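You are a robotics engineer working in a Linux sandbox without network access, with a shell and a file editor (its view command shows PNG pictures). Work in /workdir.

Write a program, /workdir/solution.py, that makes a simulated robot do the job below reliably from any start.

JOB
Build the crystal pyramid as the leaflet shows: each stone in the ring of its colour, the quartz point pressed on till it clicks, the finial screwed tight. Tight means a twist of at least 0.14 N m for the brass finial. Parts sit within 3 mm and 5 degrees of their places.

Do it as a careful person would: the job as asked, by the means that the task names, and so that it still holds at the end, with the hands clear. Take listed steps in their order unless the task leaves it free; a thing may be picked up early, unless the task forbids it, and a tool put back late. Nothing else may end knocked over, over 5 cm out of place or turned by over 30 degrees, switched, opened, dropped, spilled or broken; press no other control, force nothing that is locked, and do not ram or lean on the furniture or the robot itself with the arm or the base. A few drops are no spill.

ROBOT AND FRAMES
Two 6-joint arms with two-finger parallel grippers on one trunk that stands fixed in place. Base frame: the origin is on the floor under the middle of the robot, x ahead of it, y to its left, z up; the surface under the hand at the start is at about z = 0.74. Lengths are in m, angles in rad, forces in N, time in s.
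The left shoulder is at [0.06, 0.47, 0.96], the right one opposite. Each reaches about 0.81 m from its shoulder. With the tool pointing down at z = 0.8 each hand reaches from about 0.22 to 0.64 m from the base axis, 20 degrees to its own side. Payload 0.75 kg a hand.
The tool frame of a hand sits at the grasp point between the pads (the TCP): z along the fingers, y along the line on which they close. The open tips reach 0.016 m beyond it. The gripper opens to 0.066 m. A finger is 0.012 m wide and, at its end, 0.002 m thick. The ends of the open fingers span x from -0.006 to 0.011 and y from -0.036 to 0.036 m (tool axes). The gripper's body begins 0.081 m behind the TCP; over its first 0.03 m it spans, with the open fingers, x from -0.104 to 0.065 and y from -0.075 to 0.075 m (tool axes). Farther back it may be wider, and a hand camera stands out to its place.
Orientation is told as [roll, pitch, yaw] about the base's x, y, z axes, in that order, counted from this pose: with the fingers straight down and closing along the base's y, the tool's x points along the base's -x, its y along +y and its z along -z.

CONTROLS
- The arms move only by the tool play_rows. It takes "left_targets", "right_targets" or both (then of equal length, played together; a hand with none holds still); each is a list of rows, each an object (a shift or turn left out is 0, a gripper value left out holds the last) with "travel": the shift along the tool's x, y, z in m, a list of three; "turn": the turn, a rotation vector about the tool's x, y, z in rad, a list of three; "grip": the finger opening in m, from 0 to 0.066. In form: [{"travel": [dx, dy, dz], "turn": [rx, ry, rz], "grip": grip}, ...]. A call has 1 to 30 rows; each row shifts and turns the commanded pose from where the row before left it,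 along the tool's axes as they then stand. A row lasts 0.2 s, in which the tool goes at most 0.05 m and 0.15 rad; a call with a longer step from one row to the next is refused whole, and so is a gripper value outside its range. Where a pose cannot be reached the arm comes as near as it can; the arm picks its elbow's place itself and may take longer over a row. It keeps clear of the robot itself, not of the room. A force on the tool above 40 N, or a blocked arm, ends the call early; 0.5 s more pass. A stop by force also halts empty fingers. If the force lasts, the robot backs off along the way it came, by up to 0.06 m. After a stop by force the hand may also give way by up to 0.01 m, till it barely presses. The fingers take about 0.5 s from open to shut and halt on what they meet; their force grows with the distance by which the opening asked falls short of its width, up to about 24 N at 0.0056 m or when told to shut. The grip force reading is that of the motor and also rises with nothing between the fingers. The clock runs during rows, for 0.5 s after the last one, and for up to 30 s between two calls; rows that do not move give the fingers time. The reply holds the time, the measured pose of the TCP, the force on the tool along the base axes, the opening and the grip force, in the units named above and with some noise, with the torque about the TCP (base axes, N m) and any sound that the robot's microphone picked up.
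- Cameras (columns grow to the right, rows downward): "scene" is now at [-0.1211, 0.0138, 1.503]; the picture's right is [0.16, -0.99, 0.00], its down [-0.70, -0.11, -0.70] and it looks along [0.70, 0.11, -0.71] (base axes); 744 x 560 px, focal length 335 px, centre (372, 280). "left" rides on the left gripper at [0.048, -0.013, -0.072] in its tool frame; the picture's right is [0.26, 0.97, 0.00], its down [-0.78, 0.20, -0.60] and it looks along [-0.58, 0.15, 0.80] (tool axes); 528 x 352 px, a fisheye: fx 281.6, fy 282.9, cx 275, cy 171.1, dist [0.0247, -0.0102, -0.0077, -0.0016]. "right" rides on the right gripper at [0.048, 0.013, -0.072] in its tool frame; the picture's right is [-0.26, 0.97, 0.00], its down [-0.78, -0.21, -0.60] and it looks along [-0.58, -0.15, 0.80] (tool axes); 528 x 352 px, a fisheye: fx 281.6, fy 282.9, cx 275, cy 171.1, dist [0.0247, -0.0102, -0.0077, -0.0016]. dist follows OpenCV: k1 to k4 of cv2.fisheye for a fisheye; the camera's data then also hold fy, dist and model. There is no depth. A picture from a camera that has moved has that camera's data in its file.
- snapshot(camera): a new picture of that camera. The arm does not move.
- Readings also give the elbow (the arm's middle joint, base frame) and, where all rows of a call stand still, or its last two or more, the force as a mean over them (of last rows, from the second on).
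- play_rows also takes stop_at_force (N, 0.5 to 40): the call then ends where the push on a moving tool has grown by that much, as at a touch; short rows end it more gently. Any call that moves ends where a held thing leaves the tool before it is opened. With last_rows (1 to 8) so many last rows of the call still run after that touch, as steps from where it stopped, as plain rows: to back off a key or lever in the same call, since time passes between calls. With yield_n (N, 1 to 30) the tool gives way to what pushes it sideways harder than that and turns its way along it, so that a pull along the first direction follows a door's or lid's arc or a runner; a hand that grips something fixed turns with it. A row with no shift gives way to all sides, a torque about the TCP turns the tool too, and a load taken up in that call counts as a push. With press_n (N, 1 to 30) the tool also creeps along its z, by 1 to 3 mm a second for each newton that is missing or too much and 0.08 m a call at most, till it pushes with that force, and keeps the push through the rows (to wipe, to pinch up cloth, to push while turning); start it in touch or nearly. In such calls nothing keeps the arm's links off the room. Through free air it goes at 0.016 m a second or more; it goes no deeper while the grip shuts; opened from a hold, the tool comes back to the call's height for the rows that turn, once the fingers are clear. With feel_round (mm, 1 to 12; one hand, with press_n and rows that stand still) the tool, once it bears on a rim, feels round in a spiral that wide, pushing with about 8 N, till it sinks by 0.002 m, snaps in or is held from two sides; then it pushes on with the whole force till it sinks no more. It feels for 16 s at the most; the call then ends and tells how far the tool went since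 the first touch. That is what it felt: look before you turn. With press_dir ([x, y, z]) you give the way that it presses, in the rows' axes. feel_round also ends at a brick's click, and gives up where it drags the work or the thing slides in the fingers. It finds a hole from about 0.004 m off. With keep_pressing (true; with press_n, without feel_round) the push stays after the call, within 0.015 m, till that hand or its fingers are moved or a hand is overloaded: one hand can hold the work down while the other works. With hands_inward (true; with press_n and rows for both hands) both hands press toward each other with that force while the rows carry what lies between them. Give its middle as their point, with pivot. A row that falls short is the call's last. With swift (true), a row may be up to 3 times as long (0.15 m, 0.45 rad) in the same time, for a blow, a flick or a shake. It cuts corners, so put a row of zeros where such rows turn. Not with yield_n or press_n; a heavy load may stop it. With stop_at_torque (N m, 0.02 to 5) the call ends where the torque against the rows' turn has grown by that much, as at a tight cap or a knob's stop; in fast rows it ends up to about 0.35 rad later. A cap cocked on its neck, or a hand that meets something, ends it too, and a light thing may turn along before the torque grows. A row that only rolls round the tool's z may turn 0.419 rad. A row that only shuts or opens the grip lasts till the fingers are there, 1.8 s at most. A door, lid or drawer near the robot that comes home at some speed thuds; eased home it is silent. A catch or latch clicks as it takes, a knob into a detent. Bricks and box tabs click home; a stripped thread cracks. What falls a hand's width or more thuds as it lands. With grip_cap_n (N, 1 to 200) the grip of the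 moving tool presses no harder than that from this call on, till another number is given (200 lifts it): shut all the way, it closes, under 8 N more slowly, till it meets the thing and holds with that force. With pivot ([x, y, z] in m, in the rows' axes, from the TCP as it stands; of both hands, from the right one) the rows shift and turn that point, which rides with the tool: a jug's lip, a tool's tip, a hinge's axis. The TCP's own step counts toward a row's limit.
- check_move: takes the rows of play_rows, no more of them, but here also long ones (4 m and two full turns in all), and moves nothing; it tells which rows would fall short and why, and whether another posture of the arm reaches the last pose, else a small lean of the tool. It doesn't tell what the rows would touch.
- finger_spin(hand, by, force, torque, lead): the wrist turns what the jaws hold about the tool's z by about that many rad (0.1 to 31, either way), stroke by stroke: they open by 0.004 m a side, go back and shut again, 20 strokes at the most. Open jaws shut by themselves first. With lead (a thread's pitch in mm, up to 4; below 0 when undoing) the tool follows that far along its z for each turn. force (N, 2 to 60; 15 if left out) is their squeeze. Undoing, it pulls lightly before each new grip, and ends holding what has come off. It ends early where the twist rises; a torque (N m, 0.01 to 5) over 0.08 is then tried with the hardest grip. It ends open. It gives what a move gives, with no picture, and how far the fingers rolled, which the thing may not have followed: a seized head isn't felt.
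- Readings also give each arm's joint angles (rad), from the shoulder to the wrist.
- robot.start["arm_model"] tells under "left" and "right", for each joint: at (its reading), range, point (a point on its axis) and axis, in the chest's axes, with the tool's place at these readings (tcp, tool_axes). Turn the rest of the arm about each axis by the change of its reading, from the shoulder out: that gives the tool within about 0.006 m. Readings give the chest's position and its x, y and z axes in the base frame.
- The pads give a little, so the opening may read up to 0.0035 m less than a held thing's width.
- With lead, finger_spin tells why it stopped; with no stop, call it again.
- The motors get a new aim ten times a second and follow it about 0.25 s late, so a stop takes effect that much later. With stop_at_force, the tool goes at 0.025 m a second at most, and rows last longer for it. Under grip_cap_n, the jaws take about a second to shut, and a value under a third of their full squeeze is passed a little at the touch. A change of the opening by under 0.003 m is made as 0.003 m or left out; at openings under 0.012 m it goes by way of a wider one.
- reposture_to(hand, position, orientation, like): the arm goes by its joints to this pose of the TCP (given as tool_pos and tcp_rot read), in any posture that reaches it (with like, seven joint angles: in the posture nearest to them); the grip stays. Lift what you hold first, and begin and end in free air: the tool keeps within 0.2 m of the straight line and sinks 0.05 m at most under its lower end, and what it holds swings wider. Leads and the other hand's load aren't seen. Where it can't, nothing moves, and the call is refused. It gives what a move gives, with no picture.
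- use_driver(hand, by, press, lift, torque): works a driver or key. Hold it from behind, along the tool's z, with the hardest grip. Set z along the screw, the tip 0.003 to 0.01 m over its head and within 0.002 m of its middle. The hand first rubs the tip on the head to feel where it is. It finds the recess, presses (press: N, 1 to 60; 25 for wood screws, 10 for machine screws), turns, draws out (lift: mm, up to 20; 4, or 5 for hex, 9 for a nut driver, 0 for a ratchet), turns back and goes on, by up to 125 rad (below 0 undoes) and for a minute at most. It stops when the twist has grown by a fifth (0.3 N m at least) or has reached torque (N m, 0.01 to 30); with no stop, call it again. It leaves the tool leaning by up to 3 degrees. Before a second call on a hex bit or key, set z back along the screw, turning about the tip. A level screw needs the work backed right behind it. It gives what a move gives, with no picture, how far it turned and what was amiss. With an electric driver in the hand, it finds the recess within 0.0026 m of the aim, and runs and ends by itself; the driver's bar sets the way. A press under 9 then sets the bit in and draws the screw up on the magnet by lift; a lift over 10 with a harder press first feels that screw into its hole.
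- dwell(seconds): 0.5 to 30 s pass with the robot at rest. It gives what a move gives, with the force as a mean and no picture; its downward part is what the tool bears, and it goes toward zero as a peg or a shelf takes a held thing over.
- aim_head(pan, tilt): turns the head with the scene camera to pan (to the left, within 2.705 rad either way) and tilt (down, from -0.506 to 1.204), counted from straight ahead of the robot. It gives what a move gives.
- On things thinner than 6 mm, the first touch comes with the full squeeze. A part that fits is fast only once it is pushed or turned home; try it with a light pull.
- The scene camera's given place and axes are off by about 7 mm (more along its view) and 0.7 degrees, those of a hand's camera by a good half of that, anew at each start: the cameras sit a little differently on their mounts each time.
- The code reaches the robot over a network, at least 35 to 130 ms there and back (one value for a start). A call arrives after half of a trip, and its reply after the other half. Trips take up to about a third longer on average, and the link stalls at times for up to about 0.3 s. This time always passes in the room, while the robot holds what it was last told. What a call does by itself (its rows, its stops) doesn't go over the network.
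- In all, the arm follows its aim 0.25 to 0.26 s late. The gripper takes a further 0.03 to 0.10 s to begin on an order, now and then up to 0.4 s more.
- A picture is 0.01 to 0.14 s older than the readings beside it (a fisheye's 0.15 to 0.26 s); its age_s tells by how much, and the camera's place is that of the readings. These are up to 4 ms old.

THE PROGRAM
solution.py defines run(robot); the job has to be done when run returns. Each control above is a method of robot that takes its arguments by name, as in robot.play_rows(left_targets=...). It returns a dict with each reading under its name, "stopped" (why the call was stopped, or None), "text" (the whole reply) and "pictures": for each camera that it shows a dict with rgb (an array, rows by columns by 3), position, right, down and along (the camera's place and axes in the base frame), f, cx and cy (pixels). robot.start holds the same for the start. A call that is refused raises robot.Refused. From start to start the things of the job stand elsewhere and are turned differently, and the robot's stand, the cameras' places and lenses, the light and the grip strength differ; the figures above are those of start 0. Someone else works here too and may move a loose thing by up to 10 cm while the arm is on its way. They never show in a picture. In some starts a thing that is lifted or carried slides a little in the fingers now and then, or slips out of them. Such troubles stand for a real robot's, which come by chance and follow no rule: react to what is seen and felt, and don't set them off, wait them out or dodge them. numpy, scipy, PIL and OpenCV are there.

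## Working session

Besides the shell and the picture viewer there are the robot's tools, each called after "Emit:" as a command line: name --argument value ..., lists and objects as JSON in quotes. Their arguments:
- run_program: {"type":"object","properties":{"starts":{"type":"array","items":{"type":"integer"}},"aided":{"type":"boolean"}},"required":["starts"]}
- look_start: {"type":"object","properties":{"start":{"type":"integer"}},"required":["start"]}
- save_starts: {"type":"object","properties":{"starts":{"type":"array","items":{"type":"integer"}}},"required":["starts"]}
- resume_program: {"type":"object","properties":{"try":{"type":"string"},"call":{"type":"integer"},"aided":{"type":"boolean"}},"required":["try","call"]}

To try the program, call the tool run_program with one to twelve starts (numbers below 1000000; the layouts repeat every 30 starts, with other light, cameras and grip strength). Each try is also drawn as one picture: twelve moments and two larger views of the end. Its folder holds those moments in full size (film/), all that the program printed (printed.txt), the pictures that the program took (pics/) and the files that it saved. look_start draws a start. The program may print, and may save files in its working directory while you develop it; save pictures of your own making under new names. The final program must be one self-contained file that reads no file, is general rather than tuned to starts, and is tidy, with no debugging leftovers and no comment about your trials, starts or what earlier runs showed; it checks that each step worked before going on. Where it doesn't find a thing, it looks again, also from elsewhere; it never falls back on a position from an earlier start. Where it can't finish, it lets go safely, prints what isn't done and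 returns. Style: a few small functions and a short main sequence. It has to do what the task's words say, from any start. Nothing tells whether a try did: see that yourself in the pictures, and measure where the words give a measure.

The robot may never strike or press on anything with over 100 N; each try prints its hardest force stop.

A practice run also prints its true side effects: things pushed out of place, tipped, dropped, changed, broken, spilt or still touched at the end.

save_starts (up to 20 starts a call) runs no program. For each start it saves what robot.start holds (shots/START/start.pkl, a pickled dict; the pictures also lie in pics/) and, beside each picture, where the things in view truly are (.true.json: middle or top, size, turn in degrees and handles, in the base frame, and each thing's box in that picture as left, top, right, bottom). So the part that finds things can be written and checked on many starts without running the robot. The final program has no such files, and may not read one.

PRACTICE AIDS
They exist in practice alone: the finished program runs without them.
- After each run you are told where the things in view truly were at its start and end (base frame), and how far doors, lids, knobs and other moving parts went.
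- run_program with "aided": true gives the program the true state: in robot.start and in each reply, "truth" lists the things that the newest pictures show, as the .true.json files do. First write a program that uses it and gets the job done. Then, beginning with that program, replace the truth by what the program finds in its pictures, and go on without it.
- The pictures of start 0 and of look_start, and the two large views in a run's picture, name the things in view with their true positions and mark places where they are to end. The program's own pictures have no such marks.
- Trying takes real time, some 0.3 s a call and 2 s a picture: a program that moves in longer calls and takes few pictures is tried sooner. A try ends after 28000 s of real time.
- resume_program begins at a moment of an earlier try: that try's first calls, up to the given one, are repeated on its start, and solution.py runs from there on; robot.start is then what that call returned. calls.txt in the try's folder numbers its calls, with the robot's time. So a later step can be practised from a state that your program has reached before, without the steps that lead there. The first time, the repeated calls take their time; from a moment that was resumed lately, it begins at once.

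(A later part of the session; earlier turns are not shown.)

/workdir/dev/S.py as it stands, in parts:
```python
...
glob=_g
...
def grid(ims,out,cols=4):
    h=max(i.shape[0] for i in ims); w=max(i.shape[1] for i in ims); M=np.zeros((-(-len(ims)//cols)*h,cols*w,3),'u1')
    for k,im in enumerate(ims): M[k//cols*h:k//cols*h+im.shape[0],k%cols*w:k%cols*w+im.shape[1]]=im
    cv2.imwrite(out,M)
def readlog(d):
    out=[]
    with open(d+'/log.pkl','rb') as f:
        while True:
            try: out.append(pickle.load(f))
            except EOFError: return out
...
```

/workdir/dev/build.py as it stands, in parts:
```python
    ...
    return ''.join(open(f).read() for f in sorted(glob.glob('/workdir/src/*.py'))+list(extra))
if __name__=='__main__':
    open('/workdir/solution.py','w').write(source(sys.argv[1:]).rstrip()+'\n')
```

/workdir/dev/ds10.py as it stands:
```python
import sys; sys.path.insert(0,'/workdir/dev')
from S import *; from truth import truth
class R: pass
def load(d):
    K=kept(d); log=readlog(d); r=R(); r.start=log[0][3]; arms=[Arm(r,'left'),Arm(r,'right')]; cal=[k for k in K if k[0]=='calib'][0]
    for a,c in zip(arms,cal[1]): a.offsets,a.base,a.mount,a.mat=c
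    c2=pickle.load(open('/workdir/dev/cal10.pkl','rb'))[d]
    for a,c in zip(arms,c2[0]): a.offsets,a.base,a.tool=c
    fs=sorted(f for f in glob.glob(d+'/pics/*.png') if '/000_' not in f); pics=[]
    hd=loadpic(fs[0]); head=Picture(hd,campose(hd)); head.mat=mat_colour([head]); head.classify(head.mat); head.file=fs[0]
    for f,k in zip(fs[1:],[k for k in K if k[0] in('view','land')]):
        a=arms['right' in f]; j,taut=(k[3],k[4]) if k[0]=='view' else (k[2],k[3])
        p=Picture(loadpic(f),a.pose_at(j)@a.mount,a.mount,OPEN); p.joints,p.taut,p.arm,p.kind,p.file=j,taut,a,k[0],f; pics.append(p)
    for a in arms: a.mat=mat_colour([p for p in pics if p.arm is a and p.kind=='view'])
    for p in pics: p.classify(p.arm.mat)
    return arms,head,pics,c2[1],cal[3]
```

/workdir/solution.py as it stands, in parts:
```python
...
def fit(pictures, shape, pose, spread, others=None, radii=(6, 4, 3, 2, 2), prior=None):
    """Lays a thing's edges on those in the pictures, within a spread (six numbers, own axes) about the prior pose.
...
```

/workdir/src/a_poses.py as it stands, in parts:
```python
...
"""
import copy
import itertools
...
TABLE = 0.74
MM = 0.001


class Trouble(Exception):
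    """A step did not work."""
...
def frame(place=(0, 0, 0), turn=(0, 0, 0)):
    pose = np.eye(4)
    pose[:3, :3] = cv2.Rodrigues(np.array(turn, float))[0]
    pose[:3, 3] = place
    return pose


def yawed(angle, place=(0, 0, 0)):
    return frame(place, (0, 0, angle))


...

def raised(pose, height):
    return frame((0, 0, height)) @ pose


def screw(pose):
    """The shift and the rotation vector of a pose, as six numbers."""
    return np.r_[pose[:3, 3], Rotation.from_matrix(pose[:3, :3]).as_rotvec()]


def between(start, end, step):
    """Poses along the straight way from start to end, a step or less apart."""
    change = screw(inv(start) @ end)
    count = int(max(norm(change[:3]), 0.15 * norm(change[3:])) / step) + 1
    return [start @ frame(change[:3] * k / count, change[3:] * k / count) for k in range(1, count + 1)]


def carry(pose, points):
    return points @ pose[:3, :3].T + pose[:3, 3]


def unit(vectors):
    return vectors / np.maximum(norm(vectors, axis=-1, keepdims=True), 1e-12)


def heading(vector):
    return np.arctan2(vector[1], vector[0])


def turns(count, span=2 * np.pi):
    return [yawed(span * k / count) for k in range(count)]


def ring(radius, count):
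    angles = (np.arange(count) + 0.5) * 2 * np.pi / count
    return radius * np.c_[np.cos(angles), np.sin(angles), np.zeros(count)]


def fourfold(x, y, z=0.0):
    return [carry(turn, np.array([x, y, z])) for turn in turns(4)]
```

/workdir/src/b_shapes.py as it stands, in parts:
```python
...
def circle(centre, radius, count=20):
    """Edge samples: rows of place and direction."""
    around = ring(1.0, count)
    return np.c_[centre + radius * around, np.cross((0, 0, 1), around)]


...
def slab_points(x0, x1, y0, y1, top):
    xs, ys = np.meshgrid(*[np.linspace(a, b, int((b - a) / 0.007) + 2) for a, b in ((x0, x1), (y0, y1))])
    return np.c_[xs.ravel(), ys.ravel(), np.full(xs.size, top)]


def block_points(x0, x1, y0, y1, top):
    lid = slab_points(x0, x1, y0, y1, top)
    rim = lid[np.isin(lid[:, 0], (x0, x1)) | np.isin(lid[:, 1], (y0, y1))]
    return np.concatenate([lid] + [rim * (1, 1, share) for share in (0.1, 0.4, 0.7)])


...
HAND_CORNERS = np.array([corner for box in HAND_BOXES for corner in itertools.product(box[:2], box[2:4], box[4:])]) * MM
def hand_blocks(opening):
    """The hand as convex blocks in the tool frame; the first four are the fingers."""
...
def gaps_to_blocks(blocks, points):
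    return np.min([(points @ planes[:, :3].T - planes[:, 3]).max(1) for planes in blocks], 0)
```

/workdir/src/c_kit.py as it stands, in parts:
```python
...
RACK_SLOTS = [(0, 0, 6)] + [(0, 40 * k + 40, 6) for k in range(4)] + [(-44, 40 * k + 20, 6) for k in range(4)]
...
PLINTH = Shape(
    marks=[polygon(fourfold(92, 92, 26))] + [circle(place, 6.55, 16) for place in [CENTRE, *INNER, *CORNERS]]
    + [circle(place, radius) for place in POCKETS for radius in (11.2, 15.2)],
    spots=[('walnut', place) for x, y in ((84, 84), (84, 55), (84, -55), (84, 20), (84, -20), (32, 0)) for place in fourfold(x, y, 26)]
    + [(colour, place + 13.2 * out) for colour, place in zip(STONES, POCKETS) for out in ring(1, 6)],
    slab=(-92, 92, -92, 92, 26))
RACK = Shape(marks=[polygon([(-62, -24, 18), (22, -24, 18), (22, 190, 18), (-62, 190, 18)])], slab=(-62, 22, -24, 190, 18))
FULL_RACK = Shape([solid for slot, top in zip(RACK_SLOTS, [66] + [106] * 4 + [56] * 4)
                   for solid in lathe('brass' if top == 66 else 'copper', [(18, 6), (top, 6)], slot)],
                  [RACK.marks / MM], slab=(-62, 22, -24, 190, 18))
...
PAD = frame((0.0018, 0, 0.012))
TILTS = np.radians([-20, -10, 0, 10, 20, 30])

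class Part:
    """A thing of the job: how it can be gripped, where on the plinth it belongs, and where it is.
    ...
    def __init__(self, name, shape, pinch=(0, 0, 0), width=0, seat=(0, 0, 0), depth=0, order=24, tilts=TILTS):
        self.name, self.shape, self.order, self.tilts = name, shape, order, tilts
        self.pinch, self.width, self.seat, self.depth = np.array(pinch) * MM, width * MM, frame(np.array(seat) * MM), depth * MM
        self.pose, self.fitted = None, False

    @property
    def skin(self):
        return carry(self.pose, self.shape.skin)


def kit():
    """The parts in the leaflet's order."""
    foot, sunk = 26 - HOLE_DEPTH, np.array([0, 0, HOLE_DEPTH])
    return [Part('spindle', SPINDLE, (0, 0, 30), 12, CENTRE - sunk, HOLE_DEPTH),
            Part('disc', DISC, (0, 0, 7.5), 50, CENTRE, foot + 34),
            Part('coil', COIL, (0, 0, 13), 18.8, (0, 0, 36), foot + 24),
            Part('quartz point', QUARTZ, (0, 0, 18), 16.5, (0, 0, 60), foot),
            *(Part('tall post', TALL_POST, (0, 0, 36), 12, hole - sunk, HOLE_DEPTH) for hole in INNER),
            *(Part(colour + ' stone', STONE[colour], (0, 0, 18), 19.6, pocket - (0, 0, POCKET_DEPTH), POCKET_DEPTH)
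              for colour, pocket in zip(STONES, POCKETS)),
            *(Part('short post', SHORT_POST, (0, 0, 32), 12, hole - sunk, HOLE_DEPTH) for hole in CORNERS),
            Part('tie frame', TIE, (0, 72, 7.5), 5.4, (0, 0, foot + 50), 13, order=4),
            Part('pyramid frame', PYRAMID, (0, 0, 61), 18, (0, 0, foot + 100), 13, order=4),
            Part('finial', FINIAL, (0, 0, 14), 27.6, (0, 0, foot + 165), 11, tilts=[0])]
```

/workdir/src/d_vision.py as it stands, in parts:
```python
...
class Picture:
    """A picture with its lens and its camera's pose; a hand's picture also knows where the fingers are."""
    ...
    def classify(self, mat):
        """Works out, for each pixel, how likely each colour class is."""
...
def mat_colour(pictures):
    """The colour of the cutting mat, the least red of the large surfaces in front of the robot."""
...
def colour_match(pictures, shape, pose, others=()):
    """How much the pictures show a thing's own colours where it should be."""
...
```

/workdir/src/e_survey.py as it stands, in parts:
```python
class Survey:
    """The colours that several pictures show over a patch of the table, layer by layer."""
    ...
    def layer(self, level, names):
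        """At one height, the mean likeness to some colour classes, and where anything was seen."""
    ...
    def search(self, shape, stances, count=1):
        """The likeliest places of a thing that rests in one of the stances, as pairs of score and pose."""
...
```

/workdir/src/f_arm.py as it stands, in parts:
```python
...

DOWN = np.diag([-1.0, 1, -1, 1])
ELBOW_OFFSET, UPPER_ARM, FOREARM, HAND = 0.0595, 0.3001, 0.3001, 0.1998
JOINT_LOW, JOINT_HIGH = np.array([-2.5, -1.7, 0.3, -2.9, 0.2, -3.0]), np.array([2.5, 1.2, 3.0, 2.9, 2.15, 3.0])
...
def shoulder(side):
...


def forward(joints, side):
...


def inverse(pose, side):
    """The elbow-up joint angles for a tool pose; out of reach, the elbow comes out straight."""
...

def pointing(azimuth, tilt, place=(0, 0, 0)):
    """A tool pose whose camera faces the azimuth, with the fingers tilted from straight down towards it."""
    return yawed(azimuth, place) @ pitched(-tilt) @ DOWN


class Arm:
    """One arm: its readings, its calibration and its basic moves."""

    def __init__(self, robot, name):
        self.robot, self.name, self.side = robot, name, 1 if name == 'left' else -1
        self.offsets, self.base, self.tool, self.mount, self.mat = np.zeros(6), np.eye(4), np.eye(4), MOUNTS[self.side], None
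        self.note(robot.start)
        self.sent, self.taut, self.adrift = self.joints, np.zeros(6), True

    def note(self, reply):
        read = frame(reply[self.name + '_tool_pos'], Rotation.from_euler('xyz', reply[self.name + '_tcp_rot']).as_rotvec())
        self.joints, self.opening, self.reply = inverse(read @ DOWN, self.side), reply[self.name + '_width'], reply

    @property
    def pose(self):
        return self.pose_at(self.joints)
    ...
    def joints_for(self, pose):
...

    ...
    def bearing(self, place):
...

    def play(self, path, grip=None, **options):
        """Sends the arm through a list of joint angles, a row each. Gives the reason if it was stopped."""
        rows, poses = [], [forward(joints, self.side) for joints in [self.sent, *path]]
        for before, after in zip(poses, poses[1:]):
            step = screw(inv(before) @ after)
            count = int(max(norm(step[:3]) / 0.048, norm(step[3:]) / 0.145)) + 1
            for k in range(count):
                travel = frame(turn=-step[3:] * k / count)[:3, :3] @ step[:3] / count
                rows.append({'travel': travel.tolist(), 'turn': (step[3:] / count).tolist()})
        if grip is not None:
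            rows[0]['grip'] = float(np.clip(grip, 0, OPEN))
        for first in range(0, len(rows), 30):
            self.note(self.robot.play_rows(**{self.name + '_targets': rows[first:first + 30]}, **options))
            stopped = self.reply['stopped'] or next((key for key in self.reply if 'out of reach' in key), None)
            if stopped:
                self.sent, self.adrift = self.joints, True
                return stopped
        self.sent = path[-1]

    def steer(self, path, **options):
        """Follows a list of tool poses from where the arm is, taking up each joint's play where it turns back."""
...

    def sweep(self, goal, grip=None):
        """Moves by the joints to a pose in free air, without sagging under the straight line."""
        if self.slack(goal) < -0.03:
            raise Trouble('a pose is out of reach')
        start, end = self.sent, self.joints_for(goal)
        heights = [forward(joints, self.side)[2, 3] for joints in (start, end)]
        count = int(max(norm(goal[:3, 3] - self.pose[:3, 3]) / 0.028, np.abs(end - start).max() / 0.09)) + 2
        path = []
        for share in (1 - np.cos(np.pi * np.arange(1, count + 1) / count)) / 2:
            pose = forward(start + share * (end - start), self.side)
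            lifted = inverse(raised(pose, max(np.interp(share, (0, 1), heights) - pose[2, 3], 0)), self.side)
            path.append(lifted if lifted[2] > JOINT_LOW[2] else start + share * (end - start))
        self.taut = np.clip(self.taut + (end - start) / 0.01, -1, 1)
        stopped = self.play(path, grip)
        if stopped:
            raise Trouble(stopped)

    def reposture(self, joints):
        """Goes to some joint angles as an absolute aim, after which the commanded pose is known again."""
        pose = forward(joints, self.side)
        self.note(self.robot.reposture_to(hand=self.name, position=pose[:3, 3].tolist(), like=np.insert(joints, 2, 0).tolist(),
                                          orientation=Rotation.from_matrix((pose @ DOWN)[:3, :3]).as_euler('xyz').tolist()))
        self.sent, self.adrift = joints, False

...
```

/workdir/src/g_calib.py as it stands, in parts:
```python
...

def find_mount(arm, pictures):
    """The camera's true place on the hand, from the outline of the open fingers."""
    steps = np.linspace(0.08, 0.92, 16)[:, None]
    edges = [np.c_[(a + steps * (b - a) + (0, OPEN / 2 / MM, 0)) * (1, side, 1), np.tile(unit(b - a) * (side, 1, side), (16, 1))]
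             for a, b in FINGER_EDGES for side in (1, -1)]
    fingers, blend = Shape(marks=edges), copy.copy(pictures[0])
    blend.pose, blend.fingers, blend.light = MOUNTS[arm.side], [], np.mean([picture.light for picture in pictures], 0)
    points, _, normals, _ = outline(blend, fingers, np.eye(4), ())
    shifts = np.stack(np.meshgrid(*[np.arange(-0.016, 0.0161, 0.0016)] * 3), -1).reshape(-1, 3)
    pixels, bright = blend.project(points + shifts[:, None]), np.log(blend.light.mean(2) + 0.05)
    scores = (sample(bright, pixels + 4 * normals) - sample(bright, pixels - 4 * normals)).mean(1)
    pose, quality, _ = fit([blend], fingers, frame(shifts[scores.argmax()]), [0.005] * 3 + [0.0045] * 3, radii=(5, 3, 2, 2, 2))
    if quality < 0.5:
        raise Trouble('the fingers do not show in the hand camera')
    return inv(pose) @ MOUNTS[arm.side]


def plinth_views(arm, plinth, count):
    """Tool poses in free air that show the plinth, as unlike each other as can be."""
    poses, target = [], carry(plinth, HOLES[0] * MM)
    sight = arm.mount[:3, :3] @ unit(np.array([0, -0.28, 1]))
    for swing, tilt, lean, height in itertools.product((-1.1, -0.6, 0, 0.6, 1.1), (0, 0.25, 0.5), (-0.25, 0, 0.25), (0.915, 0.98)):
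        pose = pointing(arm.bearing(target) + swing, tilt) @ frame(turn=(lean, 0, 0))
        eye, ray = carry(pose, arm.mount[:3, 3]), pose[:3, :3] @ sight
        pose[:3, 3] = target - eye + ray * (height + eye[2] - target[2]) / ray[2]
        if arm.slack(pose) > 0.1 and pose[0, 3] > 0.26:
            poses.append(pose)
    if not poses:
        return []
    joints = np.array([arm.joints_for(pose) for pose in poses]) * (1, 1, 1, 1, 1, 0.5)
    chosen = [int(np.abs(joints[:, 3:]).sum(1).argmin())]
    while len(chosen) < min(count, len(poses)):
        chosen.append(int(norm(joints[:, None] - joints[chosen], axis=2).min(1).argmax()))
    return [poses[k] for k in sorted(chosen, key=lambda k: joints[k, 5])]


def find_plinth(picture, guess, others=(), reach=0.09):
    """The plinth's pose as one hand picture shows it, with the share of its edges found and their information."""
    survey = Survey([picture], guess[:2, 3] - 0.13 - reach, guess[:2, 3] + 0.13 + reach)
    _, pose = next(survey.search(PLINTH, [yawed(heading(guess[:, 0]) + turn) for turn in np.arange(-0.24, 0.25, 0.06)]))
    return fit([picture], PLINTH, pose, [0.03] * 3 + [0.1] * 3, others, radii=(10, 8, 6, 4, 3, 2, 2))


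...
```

```bash
cd /workdir && python3 - <<'E'
p='src/c_kit.py'; s=open(p).read()
s=s.replace("TILTS = np.radians([-20, -10, 0, 10, 20, 30])","TILTS = np.radians([-45, -30, -20, -10, 0, 10, 20, 30, 40, 50, 60])")
s=s.replace("        self.name, self.shape, self.order, self.tilts = name, shape, order, tilts\n","        self.name, self.shape, self.order = name, shape, order\n")
s=s.replace("        self.pose, self.fitted = None, False\n","""        self.grips = [pointing(azimuth, tilt, self.pinch) @ inv(PAD) for azimuth in ((0, np.pi) if pinch[1] else (0,)) for tilt in tilts]
        self.pose, self.fitted, self.shunned = None, False, []
""")
open(p,'w').write(s)

p='src/f_arm.py'; s=open(p).read()
s=s.replace("        self.note(robot.start)\n","        self.load, self.hold = None, None\n        self.note(robot.start)\n")
s=s.replace("reply[self.name + '_width'], reply\n","reply[self.name + '_width'], reply\n        if self.load:\n            self.load.pose = self.pose @ self.hold\n")
i=s.index('    def sweep('); j=s.index('    def reposture(')
s=s[:i]+'''    def glide(self, goal, step=0.02, **options):
        """Goes in a straight line, slowing down towards the end."""
        path = between(self.pose, goal, step)
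        stopped = self.steer(path[:-1] + between(([self.pose] + path)[-2], goal, max(step / 3, 0.003)), **options)
        if stopped:
            raise Trouble(stopped)

    def settle(self, goal, tolerance=0.001):
        """Corrects the pose till the pads are within the tolerance sideways, and twice that in height."""
        for _ in range(5):
            miss = (self.pose @ PAD - goal @ PAD)[:3, 3]
            if norm(miss * (1, 1, 0.5)) < tolerance and norm(screw(inv(goal) @ self.pose)[3:]) < 0.02:
                return
            self.glide(goal, 0.004)

    def grip(self, opening):
        self.play([self.sent], opening)

    def arc(self, start, end):
        """Joint angles on the way between two sets of them, with no sag under the straight line."""
        first, last = forward(start, self.side), forward(end, self.side)
        count = int(max(norm(last[:3, 3] - first[:3, 3]) / 0.028, np.abs(end - start).max() / 0.09)) + 2
        for share in (1 - np.cos(np.pi * np.arange(1, count + 1) / count)) / 2:
            pose = forward(start + share * (end - start), self.side)
            lifted = inverse(raised(pose, max(first[2, 3] + share * (last[2, 3] - first[2, 3]) - pose[2, 3], 0)), self.side)
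            yield lifted if lifted[2] > JOINT_LOW[2] else start + share * (end - start)

    def sweep(self, goal, grip=None):
        """Moves by the joints to a pose in free air."""
        if self.slack(goal) < -0.03:
            raise Trouble('a pose is out of reach')
        end = self.joints_for(goal)
        if self.adrift:
            self.reposture(self.joints)
        self.taut = np.clip(self.taut + (end - self.sent) / 0.01, -1, 1)
        stopped = self.play(list(self.arc(self.sent, end)), grip)
        if stopped:
            raise Trouble(stopped)

    def within_reach(self, pose):
        """The pose, drawn in towards the shoulder as far as need be."""
        inward = frame(0.01 * unit(shoulder(self.side) - pose[:3, 3]) * (1, 1, 0))
        for _ in range(20):
            pose = pose if self.joints_for(pose)[2] + self.offsets[2] > JOINT_LOW[2] + 0.1 else inward @ pose
        return pose

'''+s[j:]
s=s.replace("        self.sent = path[-1]\n","        self.sent, self.adrift = path[-1], self.adrift or 'press_n' in options\n")
open(p,'w').write(s)

p='src/g_calib.py'; s=open(p).read()
i=s.index('def plinth_views'); j=s.index('def find_plinth')
s=s[:i]+'''def views_of(arm, target, heights):
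    """Tool poses at some heights whose camera shows the target clear of the fingers, the easiest first."""
    poses, sight = [], arm.mount[:3, :3] @ unit(np.array([0, -0.28, 1]))
    for swing, tilt, lean, height in itertools.product((-1.1, -0.6, 0, 0.6, 1.1), (0, 0.25, 0.5, 0.75), (-0.25, 0, 0.25), heights):
        pose = pointing(arm.bearing(target) + swing, tilt) @ frame(turn=(lean, 0, 0))
        eye, ray = carry(pose, arm.mount[:3, 3]), pose[:3, :3] @ sight
        pose[:3, 3] = target - eye + ray * (height + eye[2] - target[2]) / ray[2]
        if arm.slack(pose) > 0.1 and pose[0, 3] > 0.26:
            poses.append((abs(swing) + abs(tilt - 0.25) + 2 * abs(lean) + 0.2 / arm.slack(pose), pose))
    return [pose for _, pose in sorted(poses, key=lambda pair: pair[0])]


def most_unlike(arm, poses, count):
    """Some of the poses, as unlike each other in their joint angles as can be."""
    joints, chosen = np.array([arm.joints_for(pose) * (1, 1, 1, 1, 1, 0.5) for pose in poses]), [0][:len(poses)]
    while len(chosen) < min(count, len(poses)):
        chosen.append(int(norm(joints[:, None] - joints[chosen], axis=2).min(1).argmax()))
    return [poses[k] for k in sorted(chosen, key=lambda k: joints[k, 5])]


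'''+s[j:]
s=s.rstrip()+'\n\n\n'
open(p,'w').write(s)
E
cat > src/h_bench.py <<'E'
# ---------------------------------------------------------------------------------------------- the bench

LOW, HIGH = np.array([0.15, -0.6]), np.array([0.82, 0.68])
DECK = np.concatenate([block_points(0.1, 0.155, -0.6, 0.6, 0.15)[::3] + (0, 0, TABLE)]
                      + [ring(0.075, 24) + (0.06, 0.47 * side, z) for side in (1, -1) for z in np.arange(0.9, 1.05, 0.02)])
ON_TABLE = np.array([0.01, 0.01, 0.001, 0.002, 0.002, 0.1])


class Bench:
    """What is known of the table and of the things on it."""

    def __init__(self, robot):
        self.robot, self.arms = robot, [Arm(robot, 'left'), Arm(robot, 'right')]
        self.plinth, self.rack, self.parts = Part('plinth', PLINTH, (0, 81.6, 24), 20.8, order=4), Part('rack', RACK), kit()
        self.clutter, self.mat, self.head_error = DECK, None, np.eye(4)
        self.sightings, self.plinth_poses = [], []

    def things(self, *but):
        return [thing for thing in (self.plinth, self.rack, *self.parts) if thing.pose is not None and thing not in but]

    def obstacles(self, *but):
        return [self.clutter] + [thing.skin for thing in self.things(*but)]

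    def known(self, *but):
        return np.concatenate([np.zeros((0, 3))] + self.obstacles(*but)[1:])

    def set_plinth(self, pose):
        self.plinth.pose = upright(pose)
        for part in self.parts:
            if part.fitted:
                part.pose = self.plinth.pose @ part.seat

    def head_picture(self):
        data = self.robot.snapshot(camera='scene')['pictures']['scene']
        axes = Rotation.from_matrix(np.array([data['right'], data['down'], data['along']]).T)
        picture = Picture(data, self.head_error @ frame(data['position'], axes.as_rotvec()))
        picture.classify(mat_colour([picture]))
        return picture

    def map_table(self, pictures):
        """Finds the mat, and takes whatever else hides the table behind its front edge as a heap to keep clear of."""
        survey = Survey(pictures, LOW, HIGH, self.known())
        mat, bare = survey.layer(0, ('mat',)), survey.layer(0, ('mat', 'wood'))
        green = cv2.morphologyEx((mat[..., 0] > 0.5 * mat[..., 1] + 0.05).astype('u1'), cv2.MORPH_OPEN, np.ones((9, 9)))
        _, labels, sizes, _ = cv2.connectedComponentsWithStats(cv2.dilate(green, np.ones((21, 21))))
        cells = survey.grid[(green > 0) & (labels == 1 + sizes[1:, 4].argmax())]
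        self.mat = cv2.convexHull(cells.astype('f4'))[:, 0].astype(float)
        inside = cv2.fillConvexPoly(np.zeros_like(green), ((self.mat - LOW) / survey.CELL)[:, ::-1].astype('i4'), 1)
        hidden = (bare[..., 0] < 0.25 * bare[..., 1]) & (inside == 0) & (survey.grid[..., 0] > self.mat[:, 0].min() + 0.05)
        depth = cv2.distanceTransform(hidden.astype('u1'), cv2.DIST_L2, 3)[::4, ::4] * survey.CELL
        heap = np.dstack([survey.grid[::4, ::4], TABLE + np.minimum(3 * depth, 0.2)])[(depth > 0.007) & (depth < 0.1)]
        self.clutter = np.r_[DECK, heap]

    def find(self, part, pictures, low=LOW, high=HIGH, stances=None, shape=None):
        """Searches a patch of the table for a thing. Gives the weight of the evidence and the pose."""
        shape, others, found = shape or part.shape, self.things(part), []
        stances = stances or turns(1 if part.order > 4 else 24, np.pi / 2)
        for score, rough in Survey(pictures, low, high, self.known(part)).search(shape, stances, 4):
            if not found or score > 0.7 * found[0][2]:
                pose, quality, _ = fit(pictures, shape, rough, spread_of(part, rough), others, (8, 6, 4, 3, 2, 2))
                found.append((quality * colour_match(pictures, shape, pose, others) * min(score / 0.4, 1), pose, score))
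        return max(found, key=lambda entry: entry[0])[:2]

    def spot(self, part, picture):
        """Brings a resting part's pose up to date from a close picture, or forgets it if the part is not about."""
        others, place = self.things(part), part.pose[:2, 3]
        pose, quality, _ = fit([picture], part.shape, part.pose, spread_of(part, part.pose), others, (12, 8, 6, 4, 3, 2, 2))
        evidence = quality * colour_match([picture], part.shape, pose, others)
        if evidence < 0.45:
            nearby = self.find(part, [picture], place - 0.15, place + 0.15, [upright(part.pose, (0, 0, 0)) @ turn for turn in turns(1 if part.order > 4 else 24, np.pi / 2)])
            evidence, pose = max((evidence, pose), nearby, key=lambda pair: pair[0])
        part.pose = pose if evidence > 0.3 else None
        if part.pose is None:
            raise Trouble(f'the {part.name} is not where it was')

    def spot_plinth(self, picture):
        """The plinth's pose as a close picture shows it, which takes up what is left of the arm's error there."""
        others, spread = self.things(self.plinth), [0.003, 0.003, 0.001, 0.004, 0.004, 0.02]
        pose, quality, _ = fit([picture], PLINTH, self.plinth.pose, spread, others, (10, 6, 4, 3, 2, 2))
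        if quality < 0.55:
            raise Trouble('the plinth is not where it was')
        self.set_plinth(pose)
        return pose


def upright(pose, place=None):
    """A pose laid flat on the table, or at the given place."""
    return yawed(heading(pose[:, 0]), (*pose[:2, 3], TABLE) if place is None else place)


def spread_of(part, pose):
    """How far a resting part may be from a pose, along and about its own axes."""
    if pose[2, 2] < 0.7:
        return [0.001, 0.01, 0.01, 0.2, 0.01, 0.001]
    lean = 0.05 if part.width == 0.012 else 0.002
    return [0.01, 0.01, 0.001, lean, lean, 0.001 if part.order > 4 else 0.1]


class Floor:
    """How far each place on the table is from some obstacles and from a line a little outside the mat."""
    CELL = 0.003

    def __init__(self, mat, clouds):
        self.free = np.zeros(((HIGH - LOW) / self.CELL).astype(int), 'u1')
        corners = np.array(self.cells(mat))[::-1].T.astype('i4')
        cv2.polylines(cv2.fillConvexPoly(self.free, corners, 1), [corners], True, 1, int(0.04 / self.CELL))
        self.free[self.cells(np.concatenate(clouds))] = 0
        self.gaps = cv2.distanceTransform(self.free, cv2.DIST_L2, 3) * self.CELL

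    def cells(self, points):
        cells = np.clip(np.round((points[..., :2] - LOW) / self.CELL).astype(int), 0, np.array(self.free.shape) - 1)
        return cells[..., 0], cells[..., 1]

    def room(self, places, points):
        """For each place, the least gap of some points set about it."""
        return self.gaps[self.cells(places[:, None, :2] + points[:, :2])].min(1)


E
cat > src/i_plan.py <<'E'
# ---------------------------------------------------------------------------------------------- planning

SPARE = 0.014
Plan = collections.namedtuple('Plan', 'cost arm grasp goal')


class Space:
    """The obstacles about a hand with some opening."""

    def __init__(self, clouds, opening):
        self.points, self.blocks = np.concatenate(clouds), hand_blocks(opening)
        self.owners = np.repeat(np.arange(len(clouds)), [len(cloud) for cloud in clouds])

    def gaps(self, pose):
        """The gap between the hand and each obstacle, the table last, up to 0.03."""
        local, gaps = carry(inv(pose), self.points), np.full(self.owners[-1] + 2, 0.03)
        near = (np.abs(local - (-0.02, 0, -0.12)) < (0.12, 0.11, 0.17)).all(1)
        np.minimum.at(gaps, self.owners[near], gaps_to_blocks(self.blocks, local[near]))
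        gaps[-1] = min(carry(pose, HAND_CORNERS)[:, 2].min() - TABLE, 0.03)
        return gaps

    def strain(self, arm, pose, rise):
        """How awkward it is to come down to a pose from some height: tight, tilted or at the end of the reach."""
        if abs(pose[2, 1]) > 0.2 or pose[2, 2] > -0.45:
            return np.inf
        slack = min(arm.slack(pose), arm.slack(raised(pose, rise)) + 0.1)
        if slack < 0.15:
            return np.inf
        gaps = np.minimum(self.gaps(pose), self.gaps(raised(pose, 0.025)))
        return np.inf if gaps.min() < 0.0015 else (0.006 / gaps - 0.2).sum() + 0.3 / slack + 5 * (1 + pose[2, 2])


def height_of(part):
    return part.shape.skin[:, 2].max()


def grasps(bench, arm, part):
    """For each grip of a part, its easiest turn: the strain, the grip and the tool pose in the part's frame."""
    space, own = Space(bench.obstacles(part), part.width + SPARE), part.shape.skin
    for grip in part.grips:
        if gaps_to_blocks(space.blocks[4:], carry(inv(grip), own)).min() > 0.004:
            options = [turn @ grip for turn in turns(part.order)]
            strains = [space.strain(arm, part.pose @ grasp, height_of(part) + 0.02) + shunning(part, part.pose @ grasp) for grasp in options]
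            if min(strains) < np.inf:
                yield min(strains), grip, options[int(np.argmin(strains))]


def shunning(part, pose):
    """The extra strain of tool poses like those with which the part has given trouble."""
    return sum(1.5 * np.exp(-norm(screw(inv(old) @ pose) * (10, 10, 10, 2, 2, 2)) ** 2) for old in part.shunned)


def best_plan(bench, arm, part, options, goal, facing=None):
    """The easiest of the grasps with which a part can also be brought to a goal; the camera likes to face a place."""
    space, best = Space(bench.obstacles(part), part.width + SPARE / 2), Plan(np.inf, arm, None, None)
    for cost, grip, grasp in sorted(options, key=lambda option: option[0]):
        for turn in turns(part.order) if cost < best.cost else []:
            tool = goal @ turn @ grip
            total = cost + space.strain(arm, tool, part.depth + 0.04) + shunning(part, tool)
            if facing is not None:
                total += 0.4 + 4 * (facing - tool[:3, 3])[:2] @ tool[:2, 0]
            best = min(best, Plan(total, arm, grasp, tool @ inv(grasp)), key=lambda plan: plan.cost)
    return best


def seating_plan(bench, part):
    goal = bench.plinth.pose @ part.seat
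    plans = [best_plan(bench, arm, part, grasps(bench, arm, part), goal, bench.plinth.pose[:3, 3]) for arm in bench.arms]
    return min(plans, key=lambda plan: plan.cost)


def free_spots(bench, arm, part, reserved=()):
    """Resting poses for a part with room about them, within reach of an arm and handy for the left one, best first."""
    floor, spots = Floor(bench.mat, bench.obstacles(part) + list(reserved)), []
    places, size = slab_points(0.22, 0.66, -0.4, 0.56, TABLE)[::3], np.abs(part.shape.skin[:, :2]).max()
    left, own = (norm((places - shoulder(side))[:, :2], axis=1) - part.pinch[1] for side in (1, arm.side))
    costs = norm(places - part.pose[:3, 3], axis=1) + 8 * (np.maximum(left - 0.48, 0) + np.maximum(own - 0.54, 0) + np.maximum(0.32 - left, 0))
    for turn in turns(1 if part.order > 4 else 4, np.pi / 2):
        room = floor.room(places, carry(turn, slab_points(-size, size, -size, size, 0)))
        spots += [(costs[k] + 0.02 / min(room[k], 0.05), frame(places[k]) @ turn) for k in np.flatnonzero(room > 0.016)]
    chosen = []
    for cost, spot in sorted(spots, key=lambda pair: pair[0])[:300]:
        if all(norm(spot[:2] - other[:2]) > 0.04 for _, other in chosen):
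            chosen.append((cost, spot))
    return chosen[:5]


def ferry_plan(bench, part, reserved=()):
    """The easiest way to stand a part somewhere handier."""
    plans = [Plan(np.inf, None, None, None)]
    for arm in bench.arms:
        options = list(grasps(bench, arm, part))
        for cost, spot in free_spots(bench, arm, part, reserved) if options else []:
            plan = best_plan(bench, arm, part, options, spot)
            plans.append(plan._replace(cost=plan.cost + 2 * cost))
    return min(plans, key=lambda plan: plan.cost)


def sliding_routes(bench):
    """Ways to slide the plinth into easy reach of the left arm, best first: the poses passed and the parts in the way."""
    start, routes = bench.plinth.pose, []
    floor, edge = Floor(bench.mat, [bench.clutter, bench.rack.skin]), carry(start, PLINTH.marks[:96:2, :3]) - start[:3, 3]
    loose = [(part, carry(inv(start), part.skin)[::4, :2]) for part in bench.parts if not part.fitted and part.pose is not None]
    for end in slab_points(0.26, 0.54, -0.05, 0.4, TABLE)[::7]:
        reach, room = norm((end - shoulder(1))[:2]), floor.room(end[None], edge)[0]
        if not 0.36 < reach < 0.47 or room < 0.022:
            continue
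        for share in (0, 0.5, 1):
            via = start[:3, 3] + (end - start[:3, 3]) * (0.5 + share / 2, 0.5 - share / 2, 0)
            places = np.r_[np.linspace(start[:3, 3], via, 10), np.linspace(via, end, 10)[1:]]
            rooms, margins = floor.room(places, edge), np.r_[np.linspace(0, 0.02, 18) ** 0.5 * 0.02 ** 0.5, 0.028]
            if rooms.min() < min(rooms[0] - 0.001, 0.012):
                continue
            shifts = carry(inv(start), places)[:, None, :2]
            blocking = [part for part, points in loose if (np.abs(points - shifts).max(2).min(1) < 0.092 + margins).any()]
            cost = norm(np.diff(places, axis=0), axis=1).sum() + 0.1 * len(blocking) + 3 * max(reach - 0.42, 0) + 0.003 / room
            routes.append((cost, [frame(place - start[:3, 3]) @ start for place in places], blocking))
    return [route[1:] for route in sorted(routes, key=lambda route: route[0])]


def sliding_grasp(bench, arm, route, blocking):
    """The easiest grip on the plinth's rim that lasts along a route, or None."""
    plinth = bench.plinth
    space, options = Space(bench.obstacles(plinth, *blocking), plinth.width + SPARE / 2), []
    for turn, grip in itertools.product(turns(4), plinth.grips):
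        if all(arm.slack(pose @ turn @ grip) > 0.15 for pose in route):
            strains = [space.strain(arm, pose @ turn @ grip, 0.04) for pose in route[::3]]
            options.append((np.mean(strains) + shunning(plinth, route[0] @ turn @ grip), turn @ grip))
    cost, grasp = min(options, key=lambda pair: pair[0], default=(np.inf, None))
    return grasp if cost < np.inf else None


E
sed -i 's/^import copy/import collections\nimport copy/' src/a_poses.py
python3 - <<'E'
# move pointing/DOWN into the poses section (the kit needs them)
p='/workdir/src/f_arm.py'; s=open(p).read()
i=s.index('def pointing('); j=s.index('class Arm'); fn=s[i:j]; s=s[:i]+s[j:]; s=s.replace("DOWN = np.diag([-1.0, 1, -1, 1])\n",""); open(p,'w').write(s)
p='/workdir/src/a_poses.py'; s=open(p).read(); s=s.replace("def raised(",fn+"def raised(").replace("MM = 0.001\n","MM = 0.001\nDOWN = np.diag([-1.0, 1, -1, 1])\n"); open(p,'w').write(s)
E
cat > /tmp/c11.py <<'E'
import sys; sys.path.insert(0,'/workdir/dev')
from ds10 import *
def show(b,extra=()):
    im=np.full((470,900,3),255,'u1'); px=lambda p:(int((0.68-p[1])*700),int((0.82-p[0])*700))
    cv2.polylines(im,[np.array([px(p) for p in b.mat])],True,(0,160,0))
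    for p in b.clutter: cv2.circle(im,px(p),2,(int(np.clip(255-(p[2]-TABLE)*1200,0,255)),)*3,-1)
    for t in b.things():
        for p in t.skin: cv2.circle(im,px(p),0,(0,0,200),-1)
    for pose in extra: cv2.polylines(im,[np.array([px(p) for p in carry(pose,np.array(fourfold(.092,.092)))])],True,(255,0,0))
    return im
if __name__=='__main__':
  ims=[]; out={}
  for d in sorted(glob.glob('runs/010_*')):
    arms,head,pics,P,P0=load(d); t0=time.time(); r=R(); r.start=readlog(d)[0][3]; b=Bench(r); b.arms=arms; b.set_plinth(P); s=int(d.split('start')[1])
    pose,q,I=fit([head],PLINTH,P0,[.01]*3+[.01,.01,.02],radii=(3,2,2)); head.pose=P@inv(pose)@head.pose
    views=[head]+[p for p in pics if p.kind=='view']; E=[]
    e,b.rack.pose=b.find(b.rack,views,stances=turns(24),shape=FULL_RACK); E.append(e)
    for part,slot in zip([p for p in b.parts if p.width==.012],RACK_SLOTS): part.pose=b.rack.pose@frame(np.array(slot)*MM)
    for part in sorted(b.parts,key=lambda p:(p.order>4,p.name in('disc','quartz point'))):
        if part.pose is None: e,part.pose=b.find(part,views); E.append(e)
    b.map_table(views); t1=time.time(); R_=sliding_routes(b); route,blk=R_[0]
    print(s,round(t1-t0),round(time.time()-t1),np.array(E),len(R_),[p.name for p in blk],sliding_grasp(b,arms[0],route,blk) is not None,flush=True); ims.append(show(b,route[::9]))
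    out[s]=(b.mat,b.clutter,[t.pose for t in b.things()])
  pickle.dump(out,open('dev/lay10.pkl','wb')); grid(ims[:6],'/tmp/a.png',2)
E
python3 /tmp/c11.py
```

```text
30 16 0 [0.89 0.67 0.76 0.81 0.78 0.81 0.79 0.89 0.86 0.84 0.52] 8 ['disc', 'quartz point', 'blue stone'] TrueTraceback (most recent call last):
  File "/tmp/c11.py", line 21, in <module>
    b.map_table(views); t1=time.time(); R_=sliding_routes(b); route,blk=R_[0]
                                                                        ~~^^^
IndexError: list index out of range
```

View /tmp/a.png

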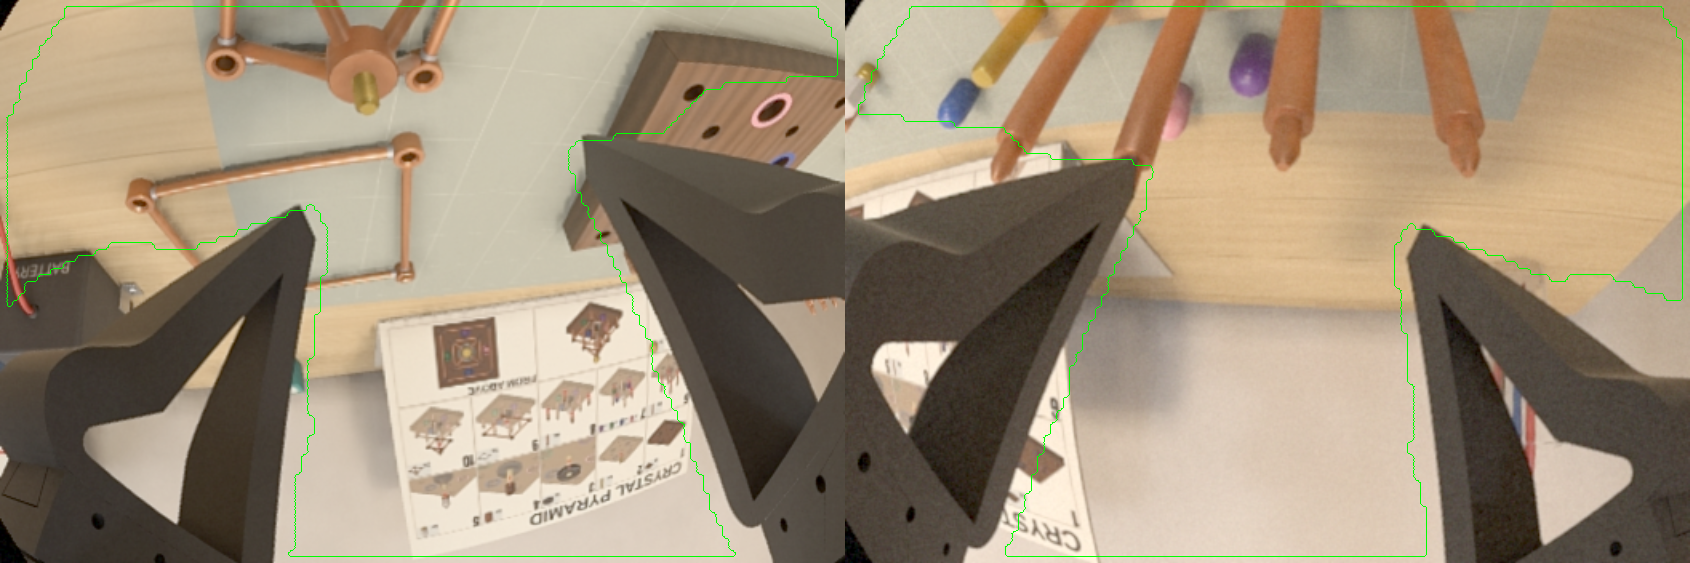

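```bash
cd /workdir && sed -i 's/route,blk=R_\[0\]/route,blk=R_[0] if R_ else ([P],[])/' /tmp/c11.py && python3 /tmp/c11.py
```

```text
30 18 0 [0.89 0.67 0.76 0.81 0.78 0.81 0.79 0.89 0.86 0.84 0.52] 8 ['disc', 'quartz point', 'blue stone'] True
32 19 0 [0.86 0.65 0.75 0.81 0.88 0.75 0.87 0.9  0.78 0.81 0.62] 0 [] True
35 20 0 [0.85 0.64 0.74 0.67 0.81 0.83 0.72 0.87 0.84 0.86 0.56] 0 [] True
36 18 0 [0.73 0.51 0.67 0.77 0.7  0.58 0.46 0.9  0.7  0.79 0.38] 34 ['disc', 'blue stone', 'green stone'] True
37 19 0 [0.82 0.58 0.64 0.83 0.93 0.7  0.82 0.88 0.67 0.75 0.48] 13 ['disc'] True
39 21 0 [0.87 0.76 0.77 0.82 0.79 0.84 0.88 0.92 0.79 0.89 0.37] 78 [] True
44 16 0 [0.8  0.62 0.69 0.78 0.78 0.79 0.7  0.91 0.75 0.79 0.43] 51 ['disc'] True
51 17 0 [0.8  0.68 0.72 0.84 0.9  0.73 0.4  0.95 0.65 0.82 0.59] 36 ['disc'] True
54 18 0 [0.83 0.59 0.81 0.88 0.81 0.73 0.92 0.89 0.81 0.78 0.59] 62 ['quartz point', 'purple stone', 'pyramid frame'] True
59 18 0 [0.81 0.71 0.75 0.85 0.9  0.7  0.89 0.94 0.86 0.85 0.53] 15 ['disc', 'quartz point', 'blue stone', 'purple stone'] True
```

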